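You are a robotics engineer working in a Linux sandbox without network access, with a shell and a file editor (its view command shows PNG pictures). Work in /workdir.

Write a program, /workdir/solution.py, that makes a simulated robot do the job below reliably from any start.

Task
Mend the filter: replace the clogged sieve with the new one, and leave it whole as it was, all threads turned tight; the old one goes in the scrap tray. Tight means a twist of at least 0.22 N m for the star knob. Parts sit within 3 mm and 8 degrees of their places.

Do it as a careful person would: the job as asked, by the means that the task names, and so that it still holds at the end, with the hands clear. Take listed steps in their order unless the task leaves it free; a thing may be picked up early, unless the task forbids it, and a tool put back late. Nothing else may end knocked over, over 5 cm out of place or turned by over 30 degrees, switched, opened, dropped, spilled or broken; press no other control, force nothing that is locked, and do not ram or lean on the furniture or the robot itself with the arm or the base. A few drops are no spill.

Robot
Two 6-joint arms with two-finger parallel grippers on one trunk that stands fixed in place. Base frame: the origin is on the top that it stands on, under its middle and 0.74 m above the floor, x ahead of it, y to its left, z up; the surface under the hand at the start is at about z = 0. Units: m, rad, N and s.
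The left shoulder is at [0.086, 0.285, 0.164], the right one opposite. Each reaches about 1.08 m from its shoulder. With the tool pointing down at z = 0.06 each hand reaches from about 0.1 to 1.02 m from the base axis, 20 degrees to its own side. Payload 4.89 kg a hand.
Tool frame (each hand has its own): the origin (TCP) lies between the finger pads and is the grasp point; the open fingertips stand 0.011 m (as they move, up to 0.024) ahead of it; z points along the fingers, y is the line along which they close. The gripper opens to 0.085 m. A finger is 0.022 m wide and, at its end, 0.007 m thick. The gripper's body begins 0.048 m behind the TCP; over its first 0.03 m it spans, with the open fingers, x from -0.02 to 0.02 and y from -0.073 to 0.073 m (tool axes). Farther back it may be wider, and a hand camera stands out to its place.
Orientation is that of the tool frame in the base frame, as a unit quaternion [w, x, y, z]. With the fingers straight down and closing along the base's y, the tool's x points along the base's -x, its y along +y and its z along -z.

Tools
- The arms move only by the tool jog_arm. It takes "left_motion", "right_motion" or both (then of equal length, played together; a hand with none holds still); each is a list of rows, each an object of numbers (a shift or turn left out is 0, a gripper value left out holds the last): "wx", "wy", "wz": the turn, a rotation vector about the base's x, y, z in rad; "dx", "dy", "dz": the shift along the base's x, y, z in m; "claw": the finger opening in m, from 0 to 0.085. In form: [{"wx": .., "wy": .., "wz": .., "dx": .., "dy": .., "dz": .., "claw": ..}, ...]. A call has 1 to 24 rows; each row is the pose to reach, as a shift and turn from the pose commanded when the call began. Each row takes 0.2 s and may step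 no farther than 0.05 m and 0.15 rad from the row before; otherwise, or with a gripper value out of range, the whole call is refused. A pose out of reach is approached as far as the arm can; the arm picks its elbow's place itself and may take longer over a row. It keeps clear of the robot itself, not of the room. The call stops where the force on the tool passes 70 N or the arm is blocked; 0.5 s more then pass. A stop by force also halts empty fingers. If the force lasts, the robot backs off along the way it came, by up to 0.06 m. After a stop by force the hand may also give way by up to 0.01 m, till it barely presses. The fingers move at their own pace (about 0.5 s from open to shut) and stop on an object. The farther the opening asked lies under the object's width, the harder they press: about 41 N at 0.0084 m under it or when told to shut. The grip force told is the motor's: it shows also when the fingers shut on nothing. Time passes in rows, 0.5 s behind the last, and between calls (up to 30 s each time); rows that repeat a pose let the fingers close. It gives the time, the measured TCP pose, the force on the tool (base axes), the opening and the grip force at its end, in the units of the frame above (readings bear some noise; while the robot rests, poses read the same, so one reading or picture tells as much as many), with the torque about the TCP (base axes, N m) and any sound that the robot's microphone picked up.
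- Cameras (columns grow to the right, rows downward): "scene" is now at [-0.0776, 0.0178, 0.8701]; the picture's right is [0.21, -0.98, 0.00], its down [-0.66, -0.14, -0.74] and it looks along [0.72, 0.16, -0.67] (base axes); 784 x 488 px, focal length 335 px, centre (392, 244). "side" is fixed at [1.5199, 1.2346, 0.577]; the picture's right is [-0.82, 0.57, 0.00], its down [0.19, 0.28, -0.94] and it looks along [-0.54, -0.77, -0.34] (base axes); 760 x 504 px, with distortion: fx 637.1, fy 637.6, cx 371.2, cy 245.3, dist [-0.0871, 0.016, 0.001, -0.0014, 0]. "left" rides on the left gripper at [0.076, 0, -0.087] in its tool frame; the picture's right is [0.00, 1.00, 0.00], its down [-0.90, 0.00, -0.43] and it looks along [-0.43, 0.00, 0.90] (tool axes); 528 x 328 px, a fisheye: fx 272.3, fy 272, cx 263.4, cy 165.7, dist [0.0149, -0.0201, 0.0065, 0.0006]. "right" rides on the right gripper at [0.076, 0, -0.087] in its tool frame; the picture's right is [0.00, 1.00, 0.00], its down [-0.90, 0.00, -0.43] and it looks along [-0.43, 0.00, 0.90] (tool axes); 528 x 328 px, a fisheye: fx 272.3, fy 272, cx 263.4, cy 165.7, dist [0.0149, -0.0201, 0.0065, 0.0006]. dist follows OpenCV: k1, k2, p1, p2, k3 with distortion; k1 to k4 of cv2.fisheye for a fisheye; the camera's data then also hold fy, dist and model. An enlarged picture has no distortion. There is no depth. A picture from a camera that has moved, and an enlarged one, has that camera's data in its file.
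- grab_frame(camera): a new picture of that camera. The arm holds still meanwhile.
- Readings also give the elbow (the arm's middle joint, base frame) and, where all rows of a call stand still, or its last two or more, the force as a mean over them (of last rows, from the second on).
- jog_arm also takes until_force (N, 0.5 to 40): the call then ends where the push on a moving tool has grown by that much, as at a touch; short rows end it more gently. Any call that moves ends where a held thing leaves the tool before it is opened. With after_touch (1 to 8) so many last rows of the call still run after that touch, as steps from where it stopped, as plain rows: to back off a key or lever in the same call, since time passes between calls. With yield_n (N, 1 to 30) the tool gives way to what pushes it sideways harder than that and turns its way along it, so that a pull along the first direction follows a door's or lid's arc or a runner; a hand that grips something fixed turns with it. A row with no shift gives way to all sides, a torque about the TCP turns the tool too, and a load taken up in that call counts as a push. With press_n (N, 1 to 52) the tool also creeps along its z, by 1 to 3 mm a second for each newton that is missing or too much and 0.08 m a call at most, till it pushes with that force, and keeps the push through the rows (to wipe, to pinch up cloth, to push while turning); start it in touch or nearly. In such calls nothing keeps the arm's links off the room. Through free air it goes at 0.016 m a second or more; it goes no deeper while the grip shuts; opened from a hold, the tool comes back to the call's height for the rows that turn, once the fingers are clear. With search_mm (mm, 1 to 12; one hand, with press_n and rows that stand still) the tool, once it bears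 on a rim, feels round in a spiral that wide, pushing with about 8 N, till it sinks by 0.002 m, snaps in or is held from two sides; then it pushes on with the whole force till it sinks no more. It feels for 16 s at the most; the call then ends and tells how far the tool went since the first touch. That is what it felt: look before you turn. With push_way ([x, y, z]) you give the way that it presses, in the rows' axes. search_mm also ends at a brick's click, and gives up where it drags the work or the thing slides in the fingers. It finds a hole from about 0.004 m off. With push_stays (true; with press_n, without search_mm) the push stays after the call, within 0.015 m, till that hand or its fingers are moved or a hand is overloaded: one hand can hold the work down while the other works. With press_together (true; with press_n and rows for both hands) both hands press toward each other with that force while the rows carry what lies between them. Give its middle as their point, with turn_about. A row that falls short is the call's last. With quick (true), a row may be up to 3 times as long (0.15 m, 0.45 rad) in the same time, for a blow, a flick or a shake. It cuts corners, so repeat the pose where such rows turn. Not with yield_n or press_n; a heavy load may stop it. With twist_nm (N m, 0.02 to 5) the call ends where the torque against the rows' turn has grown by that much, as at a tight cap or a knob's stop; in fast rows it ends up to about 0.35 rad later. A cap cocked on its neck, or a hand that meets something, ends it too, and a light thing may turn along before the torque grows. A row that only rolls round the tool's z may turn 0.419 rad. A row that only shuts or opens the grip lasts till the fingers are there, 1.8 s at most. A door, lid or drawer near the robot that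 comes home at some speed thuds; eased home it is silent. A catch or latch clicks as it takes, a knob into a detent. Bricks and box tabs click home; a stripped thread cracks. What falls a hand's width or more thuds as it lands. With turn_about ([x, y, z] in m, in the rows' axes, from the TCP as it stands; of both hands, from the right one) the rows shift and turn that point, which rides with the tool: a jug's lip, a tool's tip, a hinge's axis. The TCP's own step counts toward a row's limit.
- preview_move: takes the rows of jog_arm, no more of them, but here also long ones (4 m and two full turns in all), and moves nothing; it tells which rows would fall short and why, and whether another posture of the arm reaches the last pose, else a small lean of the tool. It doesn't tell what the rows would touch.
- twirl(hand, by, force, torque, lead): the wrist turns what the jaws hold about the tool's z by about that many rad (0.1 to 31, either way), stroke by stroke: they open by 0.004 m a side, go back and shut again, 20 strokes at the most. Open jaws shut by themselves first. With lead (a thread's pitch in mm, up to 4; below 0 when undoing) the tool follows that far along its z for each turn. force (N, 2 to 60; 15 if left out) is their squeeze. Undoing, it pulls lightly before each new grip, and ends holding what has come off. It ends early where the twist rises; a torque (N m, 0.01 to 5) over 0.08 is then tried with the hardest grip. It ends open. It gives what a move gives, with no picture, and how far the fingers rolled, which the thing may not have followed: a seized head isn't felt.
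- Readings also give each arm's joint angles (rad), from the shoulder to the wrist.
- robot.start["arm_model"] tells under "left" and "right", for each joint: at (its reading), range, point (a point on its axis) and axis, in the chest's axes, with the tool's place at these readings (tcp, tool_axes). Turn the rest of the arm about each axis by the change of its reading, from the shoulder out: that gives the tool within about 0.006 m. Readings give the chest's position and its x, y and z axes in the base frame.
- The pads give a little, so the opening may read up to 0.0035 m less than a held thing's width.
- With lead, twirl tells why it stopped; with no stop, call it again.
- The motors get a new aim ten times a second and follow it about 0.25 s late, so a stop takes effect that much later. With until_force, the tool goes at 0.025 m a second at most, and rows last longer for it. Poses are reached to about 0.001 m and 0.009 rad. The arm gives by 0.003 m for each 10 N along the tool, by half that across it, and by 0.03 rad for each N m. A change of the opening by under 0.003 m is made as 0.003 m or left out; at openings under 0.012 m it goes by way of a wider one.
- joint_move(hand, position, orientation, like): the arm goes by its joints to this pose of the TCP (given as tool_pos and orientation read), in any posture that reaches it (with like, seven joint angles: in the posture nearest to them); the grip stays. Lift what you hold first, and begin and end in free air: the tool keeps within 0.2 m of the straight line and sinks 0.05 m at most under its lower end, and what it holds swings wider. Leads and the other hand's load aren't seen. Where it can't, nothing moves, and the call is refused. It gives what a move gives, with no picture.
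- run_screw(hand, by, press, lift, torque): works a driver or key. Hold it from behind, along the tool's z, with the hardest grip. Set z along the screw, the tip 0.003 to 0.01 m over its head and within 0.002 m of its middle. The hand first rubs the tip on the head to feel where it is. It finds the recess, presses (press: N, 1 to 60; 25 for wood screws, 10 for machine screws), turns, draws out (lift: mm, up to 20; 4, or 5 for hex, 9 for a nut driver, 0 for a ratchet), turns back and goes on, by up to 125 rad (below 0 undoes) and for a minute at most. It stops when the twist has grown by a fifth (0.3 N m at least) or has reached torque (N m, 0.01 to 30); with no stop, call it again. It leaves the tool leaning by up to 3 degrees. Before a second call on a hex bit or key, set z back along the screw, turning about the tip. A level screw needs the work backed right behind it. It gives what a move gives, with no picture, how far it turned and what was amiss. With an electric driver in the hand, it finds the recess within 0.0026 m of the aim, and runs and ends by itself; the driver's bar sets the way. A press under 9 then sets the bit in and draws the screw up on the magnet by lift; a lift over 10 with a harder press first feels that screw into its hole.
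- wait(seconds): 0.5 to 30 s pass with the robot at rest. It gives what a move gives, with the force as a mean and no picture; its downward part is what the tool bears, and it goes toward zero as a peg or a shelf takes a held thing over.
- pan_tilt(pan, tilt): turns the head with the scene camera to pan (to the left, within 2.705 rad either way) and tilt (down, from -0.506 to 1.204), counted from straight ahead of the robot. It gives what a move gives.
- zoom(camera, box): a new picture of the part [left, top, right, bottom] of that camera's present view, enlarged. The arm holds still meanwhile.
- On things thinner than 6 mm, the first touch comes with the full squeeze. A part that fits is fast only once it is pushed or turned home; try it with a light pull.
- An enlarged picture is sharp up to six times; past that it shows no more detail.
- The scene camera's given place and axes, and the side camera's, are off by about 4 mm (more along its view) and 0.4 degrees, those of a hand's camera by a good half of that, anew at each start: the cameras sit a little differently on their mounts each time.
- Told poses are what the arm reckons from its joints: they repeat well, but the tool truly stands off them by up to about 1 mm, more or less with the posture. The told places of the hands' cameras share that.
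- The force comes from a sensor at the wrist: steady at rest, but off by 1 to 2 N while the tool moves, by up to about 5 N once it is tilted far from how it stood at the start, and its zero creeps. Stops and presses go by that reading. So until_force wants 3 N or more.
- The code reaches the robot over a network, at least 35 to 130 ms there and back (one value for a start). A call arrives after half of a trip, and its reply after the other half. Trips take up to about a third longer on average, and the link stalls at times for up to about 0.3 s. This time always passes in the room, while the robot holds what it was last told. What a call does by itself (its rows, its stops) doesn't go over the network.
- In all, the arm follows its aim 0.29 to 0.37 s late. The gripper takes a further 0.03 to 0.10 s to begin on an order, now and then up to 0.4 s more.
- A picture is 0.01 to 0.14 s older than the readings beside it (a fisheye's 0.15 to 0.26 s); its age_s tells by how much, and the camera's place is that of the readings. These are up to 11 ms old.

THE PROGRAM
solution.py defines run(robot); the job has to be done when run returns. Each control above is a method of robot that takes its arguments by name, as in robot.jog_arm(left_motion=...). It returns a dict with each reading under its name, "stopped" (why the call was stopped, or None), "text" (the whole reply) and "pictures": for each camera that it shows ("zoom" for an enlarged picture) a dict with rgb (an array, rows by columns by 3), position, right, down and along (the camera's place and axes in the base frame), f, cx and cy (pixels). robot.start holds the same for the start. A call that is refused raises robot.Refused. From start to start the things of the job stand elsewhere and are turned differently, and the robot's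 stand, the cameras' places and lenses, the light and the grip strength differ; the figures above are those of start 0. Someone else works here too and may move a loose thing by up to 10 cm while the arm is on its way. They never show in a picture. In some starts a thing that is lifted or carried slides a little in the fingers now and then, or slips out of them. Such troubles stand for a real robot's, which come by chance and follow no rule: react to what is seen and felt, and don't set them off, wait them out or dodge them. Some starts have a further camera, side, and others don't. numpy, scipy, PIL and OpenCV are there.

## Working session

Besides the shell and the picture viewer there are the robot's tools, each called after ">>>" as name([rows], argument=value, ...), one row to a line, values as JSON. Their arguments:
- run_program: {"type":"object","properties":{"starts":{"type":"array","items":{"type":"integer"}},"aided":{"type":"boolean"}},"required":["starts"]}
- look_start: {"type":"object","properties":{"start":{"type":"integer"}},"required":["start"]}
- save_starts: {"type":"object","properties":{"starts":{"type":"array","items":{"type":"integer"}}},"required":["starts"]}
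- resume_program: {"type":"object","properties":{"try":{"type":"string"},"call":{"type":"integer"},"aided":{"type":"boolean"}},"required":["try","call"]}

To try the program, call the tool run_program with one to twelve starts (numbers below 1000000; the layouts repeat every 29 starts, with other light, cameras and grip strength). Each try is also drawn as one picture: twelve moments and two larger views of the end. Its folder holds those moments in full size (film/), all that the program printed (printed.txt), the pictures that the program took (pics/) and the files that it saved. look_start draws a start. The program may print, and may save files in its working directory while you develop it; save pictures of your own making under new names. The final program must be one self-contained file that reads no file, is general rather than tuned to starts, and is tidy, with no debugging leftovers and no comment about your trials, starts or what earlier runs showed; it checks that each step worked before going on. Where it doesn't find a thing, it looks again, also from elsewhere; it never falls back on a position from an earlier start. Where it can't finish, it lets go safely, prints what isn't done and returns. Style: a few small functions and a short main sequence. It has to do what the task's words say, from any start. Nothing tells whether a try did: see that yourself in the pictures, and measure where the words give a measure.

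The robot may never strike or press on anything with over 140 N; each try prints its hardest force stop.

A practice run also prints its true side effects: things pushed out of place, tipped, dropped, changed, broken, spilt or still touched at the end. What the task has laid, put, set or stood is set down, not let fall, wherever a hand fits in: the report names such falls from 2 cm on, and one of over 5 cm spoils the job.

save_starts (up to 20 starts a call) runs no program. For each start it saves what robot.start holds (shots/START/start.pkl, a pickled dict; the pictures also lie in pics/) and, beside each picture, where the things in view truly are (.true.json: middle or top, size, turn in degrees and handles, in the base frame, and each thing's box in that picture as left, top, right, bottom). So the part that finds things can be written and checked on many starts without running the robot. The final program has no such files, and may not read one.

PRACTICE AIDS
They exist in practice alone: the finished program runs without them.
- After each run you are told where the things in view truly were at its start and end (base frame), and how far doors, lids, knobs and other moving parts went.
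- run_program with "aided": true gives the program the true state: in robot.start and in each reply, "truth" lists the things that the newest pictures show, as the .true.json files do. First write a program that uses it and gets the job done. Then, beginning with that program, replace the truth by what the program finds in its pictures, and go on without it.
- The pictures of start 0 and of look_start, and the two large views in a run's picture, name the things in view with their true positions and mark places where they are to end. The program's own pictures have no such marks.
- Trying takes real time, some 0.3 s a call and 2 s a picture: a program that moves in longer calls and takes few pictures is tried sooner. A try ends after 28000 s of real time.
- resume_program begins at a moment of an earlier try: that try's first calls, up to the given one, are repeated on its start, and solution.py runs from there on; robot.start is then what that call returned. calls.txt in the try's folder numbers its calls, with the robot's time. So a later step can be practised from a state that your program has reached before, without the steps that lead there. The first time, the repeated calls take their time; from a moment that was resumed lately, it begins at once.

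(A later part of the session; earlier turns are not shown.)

>>> run_program(starts=[3036,3069,3099,3131,3154,3180,3205,3231,3261,3291,3323,3353])

```text
start 3036: the program ran to its end; ended at 869 s after 293 calls; force stops 0; side effects: none; picture: runs/033_start3036/film.png
truly, at the start (base frame, m): new sieve middle [0.919, 0.007, 0.026], turned -54.0 degrees; coarse strainer middle [0.86, 0.21, 0.075], turned 90.0 degrees; splash baffle middle [0.86, 0.21, 0.093], turned 90.0 degrees; filter lid middle [0.86, 0.21, 0.099], turned 90.0 degrees; star knob middle [0.86, 0.21, 0.131], turned 90.0 degrees; scrap tray top [0.938, 0.45, 0.004], turned 100.0 degrees; leaflet middle [0.654, 0.242, 0.133], turned 97.0 degrees; mask box middle [0.48, -0.29, 0.04], turned 94.0 degrees
truly, at the end (base frame, m): new sieve middle [0.858, 0.211, 0.04], turned -154.0 degrees; coarse strainer middle [0.859, 0.211, 0.075], turned 66.0 degrees; splash baffle middle [0.859, 0.211, 0.093], turned 70.0 degrees; filter lid middle [0.859, 0.211, 0.099], turned 107.0 degrees; star knob middle [0.859, 0.211, 0.131], turned -55.0 degrees; clogged sieve middle [0.94, 0.451, 0.03], turned 90.0 degrees; scrap tray top [0.938, 0.45, 0.004], turned 100.0 degrees; mask box middle [0.48, -0.29, 0.04], turned 94.0 degrees; pumice tub middle [0.286, -0.56, 0.05], turned -70.0 degrees
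The new sieve is in, the filter is shut tight and the clogged sieve is in the scrap tray.

start 3069: the program ran to its end; ended at 796 s after 276 calls; force stops 0; side effects: none; picture: runs/033_start3069/film.png
truly, at the start (base frame, m): new sieve middle [0.859, -0.035, 0.026], turned 80.0 degrees; coarse strainer middle [0.86, 0.21, 0.075], turned 90.0 degrees; splash baffle middle [0.86, 0.21, 0.093], turned 90.0 degrees; filter lid middle [0.86, 0.21, 0.099], turned 90.0 degrees; star knob middle [0.86, 0.21, 0.131], turned 90.0 degrees; scrap tray top [0.823, 0.42, 0.004], turned 47.0 degrees; leaflet middle [0.509, 0.323, 0.133], turned 89.0 degrees; scrap tray middle [0.823, 0.42, 0.014], turned 47.0 degrees; mask box middle [0.48, -0.29, 0.04], turned 94.0 degrees
truly, at the end (base frame, m): new sieve middle [0.858, 0.21, 0.04], turned 80.0 degrees; coarse strainer middle [0.857, 0.21, 0.075], turned 90.0 degrees; splash baffle middle [0.858, 0.211, 0.093], turned 90.0 degrees; filter lid middle [0.858, 0.211, 0.099], turned 90.0 degrees; star knob middle [0.858, 0.21, 0.131], turned -75.0 degrees; clogged sieve middle [0.822, 0.421, 0.03], turned 90.0 degrees; scrap tray top [0.823, 0.42, 0.004], turned 47.0 degrees; mask box middle [0.48, -0.29, 0.04], turned 94.0 degrees; pumice tub middle [0.286, -0.56, 0.05], turned -70.0 degrees
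The new sieve is in, the filter is shut tight and the clogged sieve is in the scrap tray.

start 3099: the program ran to its end; ended at 845 s after 290 calls; force stops 0; side effects: none; picture: runs/033_start3099/film.png
truly, at the start (base frame, m): new sieve middle [0.904, -0.006, 0.026], turned 53.0 degrees; coarse strainer middle [0.86, 0.21, 0.075], turned 90.0 degrees; splash baffle middle [0.86, 0.21, 0.093], turned 90.0 degrees; filter lid middle [0.86, 0.21, 0.099], turned 90.0 degrees; star knob middle [0.86, 0.21, 0.131], turned 90.0 degrees; scrap tray top [0.873, 0.496, 0.004], turned 93.0 degrees; leaflet middle [0.627, 0.27, 0.133], turned 73.0 degrees; mask box middle [0.48, -0.29, 0.04], turned 94.0 degrees
truly, at the end (base frame, m): new sieve middle [0.86, 0.21, 0.04], turned 53.0 degrees; coarse strainer middle [0.859, 0.21, 0.075], turned 49.0 degrees; splash baffle middle [0.86, 0.21, 0.093], turned 150.0 degrees; filter lid middle [0.859, 0.209, 0.099], turned 109.0 degrees; star knob middle [0.859, 0.21, 0.131], turned 67.0 degrees; clogged sieve middle [0.875, 0.497, 0.03], turned 90.0 degrees; scrap tray top [0.873, 0.496, 0.004], turned 93.0 degrees; mask box middle [0.48, -0.29, 0.04], turned 94.0 degrees; pumice tub middle [0.286, -0.56, 0.05], turned -70.0 degrees
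The new sieve is in, the filter is shut tight and the clogged sieve is in the scrap tray.

start 3131: the program ran to its end; ended at 827 s after 276 calls; force stops 0; side effects: none; picture: runs/033_start3131/film.png
truly, at the start (base frame, m): new sieve middle [0.854, 0.025, 0.026], turned 118.0 degrees; coarse strainer middle [0.86, 0.21, 0.075], turned 90.0 degrees; splash baffle middle [0.86, 0.21, 0.093], turned 90.0 degrees; filter lid middle [0.86, 0.21, 0.099], turned 90.0 degrees; star knob middle [0.86, 0.21, 0.131], turned 90.0 degrees; scrap tray top [0.959, 0.403, 0.004], turned 49.0 degrees; mask box middle [0.48, -0.29, 0.04], turned 94.0 degrees; leaflet middle [0.55, 0.197, 0.133], turned 104.0 degrees
truly, at the end (base frame, m): new sieve middle [0.858, 0.21, 0.04], turned 120.0 degrees; coarse strainer middle [0.858, 0.21, 0.075], turned 89.0 degrees; splash baffle middle [0.858, 0.21, 0.093], turned 89.0 degrees; filter lid middle [0.858, 0.21, 0.099], turned 70.0 degrees; star knob middle [0.858, 0.21, 0.131], turned -53.0 degrees; clogged sieve middle [0.96, 0.403, 0.03], turned 130.0 degrees; scrap tray top [0.959, 0.403, 0.004], turned 49.0 degrees; mask box middle [0.48, -0.29, 0.04], turned 94.0 degrees; pumice tub middle [0.286, -0.56, 0.05], turned -70.0 degrees
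The new sieve is in, the filter is shut tight and the clogged sieve is in the scrap tray.

start 3154: the program ran to its end; ended at 785 s after 274 calls; force stops 0; side effects: none; picture: runs/033_start3154/film.png
truly, at the start (base frame, m): new sieve middle [0.814, 0.029, 0.026], turned -141.0 degrees; coarse strainer middle [0.86, 0.26, 0.075], turned 90.0 degrees; splash baffle middle [0.86, 0.26, 0.093], turned 90.0 degrees; filter lid middle [0.86, 0.26, 0.099], turned 90.0 degrees; star knob middle [0.86, 0.26, 0.131], turned 90.0 degrees; scrap tray top [0.855, 0.485, 0.004], turned 122.0 degrees; mask box middle [0.48, -0.24, 0.04], turned 94.0 degrees; leaflet middle [0.627, 0.299, 0.133], turned 97.0 degrees
truly, at the end (base frame, m): new sieve middle [0.859, 0.26, 0.04], turned -141.0 degrees; coarse strainer middle [0.859, 0.26, 0.075], turned 150.0 degrees; splash baffle middle [0.859, 0.26, 0.093], turned 50.0 degrees; filter lid middle [0.859, 0.26, 0.099], turned 70.0 degrees; star knob middle [0.859, 0.26, 0.131], turned -32.0 degrees; clogged sieve middle [0.855, 0.486, 0.03], turned 110.0 degrees; scrap tray top [0.855, 0.485, 0.004], turned 122.0 degrees; pumice tub middle [0.286, -0.51, 0.05], turned -70.0 degrees
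The new sieve is in, the filter is shut tight and the clogged sieve is in the scrap tray.

start 3180: the program ran to its end; ended at 792 s after 273 calls; force stops 0; side effects: none; picture: runs/033_start3180/film.png
truly, at the start (base frame, m): new sieve middle [0.876, -0.101, 0.026], turned -100.0 degrees; coarse strainer middle [0.86, 0.21, 0.075], turned 90.0 degrees; splash baffle middle [0.86, 0.21, 0.093], turned 90.0 degrees; filter lid middle [0.86, 0.21, 0.099], turned 90.0 degrees; star knob middle [0.86, 0.21, 0.131], turned 90.0 degrees; scrap tray top [0.902, 0.51, 0.004], turned 93.0 degrees; mask box middle [0.48, -0.29, 0.04], turned 94.0 degrees; leaflet middle [0.605, 0.337, 0.133], turned 91.0 degrees
truly, at the end (base frame, m): new sieve middle [0.86, 0.211, 0.04], turned -100.0 degrees; coarse strainer middle [0.859, 0.212, 0.075], turned 131.0 degrees; splash baffle middle [0.86, 0.211, 0.093], turned 91.0 degrees; filter lid middle [0.86, 0.211, 0.099], turned 110.0 degrees; star knob middle [0.859, 0.211, 0.131], turned 108.0 degrees; clogged sieve middle [0.904, 0.51, 0.03], turned 90.0 degrees; scrap tray top [0.902, 0.51, 0.004], turned 93.0 degrees; leaflet middle [0.605, 0.337, 0.133], turned 91.0 degrees; mask box middle [0.48, -0.29, 0.04], turned 94.0 degrees; pumice tub middle [0.286, -0.56, 0.05], turned -70.0 degrees
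The new sieve is in, the filter is shut tight and the clogged sieve is in the scrap tray.

start 3205: the program ran to its end; ended at 860 s after 287 calls; force stops 0; side effects: none; picture: runs/033_start3205/film.png
truly, at the start (base frame, m): new sieve middle [0.843, 0.03, 0.026], turned -95.0 degrees; coarse strainer middle [0.86, 0.26, 0.075], turned 90.0 degrees; splash baffle middle [0.86, 0.26, 0.093], turned 90.0 degrees; filter lid middle [0.86, 0.26, 0.099], turned 90.0 degrees; star knob middle [0.86, 0.26, 0.131], turned 90.0 degrees; scrap tray top [0.971, 0.493, 0.004], turned 85.0 degrees; mask box middle [0.48, -0.24, 0.04], turned 94.0 degrees; leaflet middle [0.596, 0.169, 0.133], turned 72.0 degrees
truly, at the end (base frame, m): new sieve middle [0.858, 0.26, 0.04], turned -95.0 degrees; coarse strainer middle [0.857, 0.26, 0.075], turned 90.0 degrees; splash baffle middle [0.858, 0.26, 0.093], turned -150.0 degrees; filter lid middle [0.857, 0.26, 0.099], turned 70.0 degrees; star knob middle [0.858, 0.26, 0.131], turned -48.0 degrees; clogged sieve middle [0.972, 0.493, 0.03], turned 90.0 degrees; scrap tray top [0.971, 0.493, 0.004], turned 85.0 degrees; pumice tub middle [0.286, -0.51, 0.05], turned -70.0 degrees
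The new sieve is in, the filter is shut tight and the clogged sieve is in the scrap tray.

start 3231: the program ran to its end; ended at 767 s after 267 calls; force stops 0; side effects: none; picture: runs/033_start3231/film.png
truly, at the start (base frame, m): new sieve middle [0.88, 0.03, 0.026], turned -86.0 degrees; splash baffle middle [0.86, 0.21, 0.093], turned 90.0 degrees; filter lid middle [0.86, 0.21, 0.099], turned 90.0 degrees; star knob middle [0.86, 0.21, 0.131], turned 90.0 degrees; scrap tray top [0.823, 0.417, 0.004], turned 53.0 degrees; leaflet middle [0.579, 0.253, 0.133], turned 77.0 degrees; scrap tray middle [0.823, 0.417, 0.014], turned 53.0 degrees; mask box middle [0.48, -0.29, 0.04], turned 94.0 degrees
truly, at the end (base frame, m): new sieve middle [0.858, 0.21, 0.04], turned -86.0 degrees; coarse strainer middle [0.858, 0.21, 0.075], turned 90.0 degrees; splash baffle middle [0.858, 0.21, 0.093], turned 89.0 degrees; filter lid middle [0.858, 0.21, 0.099], turned 90.0 degrees; star knob middle [0.858, 0.211, 0.131], turned 68.0 degrees; clogged sieve middle [0.824, 0.418, 0.03], turned 90.0 degrees; scrap tray top [0.823, 0.417, 0.004], turned 53.0 degrees; mask box middle [0.48, -0.29, 0.04], turned 94.0 degrees; pumice tub middle [0.286, -0.56, 0.05], turned -70.0 degrees
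The new sieve is in, the filter is shut tight and the clogged sieve is in the scrap tray.

start 3261: the program ran to its end; ended at 831 s after 287 calls; force stops 0; side effects: none; picture: runs/033_start3261/film.png
truly, at the start (base frame, m): new sieve middle [0.943, -0.024, 0.026], turned 29.0 degrees; coarse strainer middle [0.86, 0.21, 0.075], turned 90.0 degrees; splash baffle middle [0.86, 0.21, 0.093], turned 90.0 degrees; filter lid middle [0.86, 0.21, 0.099], turned 90.0 degrees; star knob middle [0.86, 0.21, 0.131], turned 90.0 degrees; scrap tray top [0.845, 0.527, 0.004], turned 61.0 degrees; leaflet middle [0.573, 0.146, 0.133], turned 92.0 degrees; mask box middle [0.48, -0.29, 0.04], turned 94.0 degrees
truly, at the end (base frame, m): new sieve middle [0.859, 0.211, 0.04], turned 49.0 degrees; coarse strainer middle [0.859, 0.211, 0.075], turned 90.0 degrees; splash baffle middle [0.859, 0.211, 0.093], turned 71.0 degrees; filter lid middle [0.859, 0.211, 0.099], turned 111.0 degrees; star knob middle [0.859, 0.211, 0.131], turned -53.0 degrees; clogged sieve middle [0.845, 0.527, 0.03], turned 90.0 degrees; scrap tray top [0.845, 0.527, 0.004], turned 61.0 degrees; mask box middle [0.48, -0.29, 0.04], turned 94.0 degrees; pumice tub middle [0.286, -0.56, 0.05], turned -70.0 degrees
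The new sieve is in, the filter is shut tight and the clogged sieve is in the scrap tray.

start 3291: the program ran to its end; ended at 798 s after 273 calls; force stops 0; side effects: none; picture: runs/033_start3291/film.png
truly, at the start (base frame, m): new sieve middle [0.839, 0.074, 0.026], turned 112.0 degrees; coarse strainer middle [0.86, 0.21, 0.075], turned 90.0 degrees; splash baffle middle [0.86, 0.21, 0.093], turned 90.0 degrees; filter lid middle [0.86, 0.21, 0.099], turned 90.0 degrees; star knob middle [0.86, 0.21, 0.131], turned 90.0 degrees; scrap tray top [0.872, 0.49, 0.004], turned 115.0 degrees; leaflet middle [0.516, 0.118, 0.133], turned 92.0 degrees; mask box middle [0.48, -0.29, 0.04], turned 94.0 degrees
truly, at the end (base frame, m): new sieve middle [0.859, 0.212, 0.04], turned 112.0 degrees; coarse strainer middle [0.859, 0.211, 0.075], turned 69.0 degrees; splash baffle middle [0.859, 0.211, 0.093], turned 90.0 degrees; filter lid middle [0.859, 0.211, 0.099], turned 91.0 degrees; star knob middle [0.859, 0.211, 0.131], turned 66.0 degrees; clogged sieve middle [0.872, 0.49, 0.03], turned 90.0 degrees; scrap tray top [0.872, 0.49, 0.004], turned 115.0 degrees; mask box middle [0.48, -0.29, 0.04], turned 94.0 degrees; pumice tub middle [0.286, -0.56, 0.05], turned -70.0 degrees
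The new sieve is in, the filter is shut tight and the clogged sieve is in the scrap tray.

start 3323: the program ran to its end; ended at 836 s after 287 calls; force stops 0; side effects: none; picture: runs/033_start3323/film.png
truly, at the start (base frame, m): new sieve middle [1.013, -0.049, 0.026], turned 6.0 degrees; coarse strainer middle [0.86, 0.21, 0.075], turned 90.0 degrees; splash baffle middle [0.86, 0.21, 0.093], turned 90.0 degrees; filter lid middle [0.86, 0.21, 0.099], turned 90.0 degrees; star knob middle [0.86, 0.21, 0.131], turned 90.0 degrees; scrap tray top [0.853, 0.458, 0.004], turned 122.0 degrees; leaflet middle [0.591, 0.3, 0.133], turned 83.0 degrees; mask box middle [0.48, -0.29, 0.04], turned 94.0 degrees; scrap tray middle [0.853, 0.458, 0.014], turned 122.0 degrees
truly, at the end (base frame, m): new sieve middle [0.859, 0.211, 0.04], turned 26.0 degrees; coarse strainer middle [0.858, 0.21, 0.075], turned 110.0 degrees; splash baffle middle [0.859, 0.21, 0.093], turned -70.0 degrees; filter lid middle [0.859, 0.211, 0.099], turned 109.0 degrees; star knob middle [0.858, 0.211, 0.131], turned 105.0 degrees; clogged sieve middle [0.855, 0.459, 0.03], turned 70.0 degrees; scrap tray top [0.853, 0.458, 0.004], turned 122.0 degrees; mask box middle [0.48, -0.29, 0.04], turned 94.0 degrees; pumice tub middle [0.286, -0.56, 0.05], turned -70.0 degrees
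The new sieve is in, the filter is shut tight and the clogged sieve is in the scrap tray.

start 3353: the program ran to its end; ended at 782 s after 275 calls; force stops 0; side effects: none; picture: runs/033_start3353/film.png
truly, at the start (base frame, m): new sieve middle [0.878, -0.077, 0.026], turned -52.0 degrees; coarse strainer middle [0.86, 0.21, 0.075], turned 90.0 degrees; splash baffle middle [0.86, 0.21, 0.093], turned 90.0 degrees; filter lid middle [0.86, 0.21, 0.099], turned 90.0 degrees; star knob middle [0.86, 0.21, 0.131], turned 90.0 degrees; scrap tray top [0.908, 0.427, 0.004], turned 62.0 degrees; mask box middle [0.48, -0.29, 0.04], turned 94.0 degrees; leaflet middle [0.549, 0.192, 0.133], turned 91.0 degrees
truly, at the end (base frame, m): new sieve middle [0.859, 0.21, 0.04], turned -53.0 degrees; coarse strainer middle [0.859, 0.211, 0.075], turned 89.0 degrees; splash baffle middle [0.859, 0.211, 0.093], turned 89.0 degrees; filter lid middle [0.859, 0.211, 0.099], turned 68.0 degrees; star knob middle [0.859, 0.21, 0.131], turned -53.0 degrees; clogged sieve middle [0.909, 0.428, 0.03], turned 89.0 degrees; scrap tray top [0.908, 0.427, 0.004], turned 62.0 degrees; mask box middle [0.48, -0.29, 0.04], turned 94.0 degrees; pumice tub middle [0.286, -0.56, 0.05], turned -70.0 degrees
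The new sieve is in, the filter is shut tight and the clogged sieve is in the scrap tray.
```

```bash
cd /workdir && cmp solution.py runs/033_start3036/solution.py && echo "same file" && python3 - <<'E'
import glob
from PIL import Image
ds=sorted(glob.glob('/workdir/runs/033_*'))
W=Image.new('RGB',(1200,400))
for i,d in enumerate(ds):
    f=sorted(glob.glob(d+'/pics/*_zoom.png'))[-1]
    W.paste(Image.open(f).convert('RGB').resize((200,200)),(200*(i%6),200*(i//6)))
W.save('/workdir/view/ends033.png')
E
cat runs/032_*/printed.txt runs/033_*/printed.txt | sort | uniq -c
```

```text
same file
      2 Setback: the fingers missed the filter lid.
      3 Setback: the fingers missed the new sieve.
      1 Setback: the part slipped out of the fingers.
     24 The new sieve is in, the filter is shut tight and the clogged sieve is in the scrap tray.
```

View /workdir/view/ends033.png

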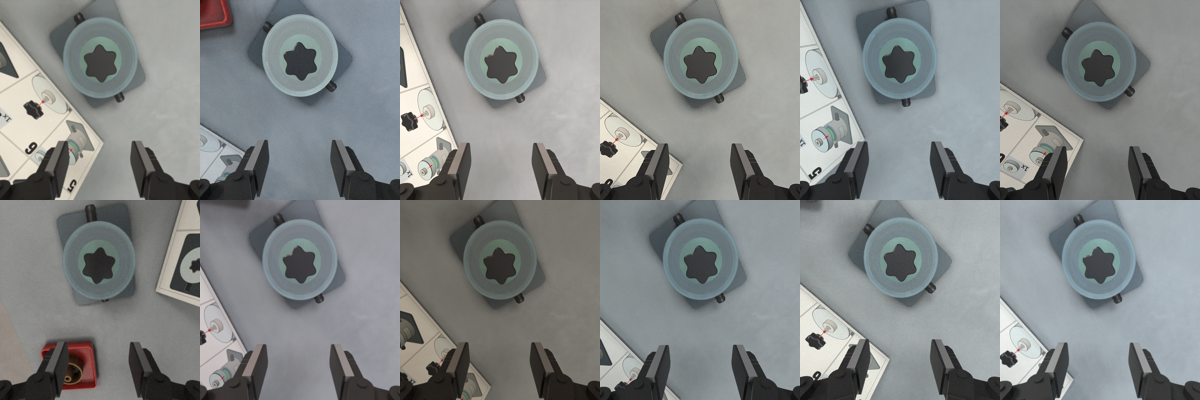

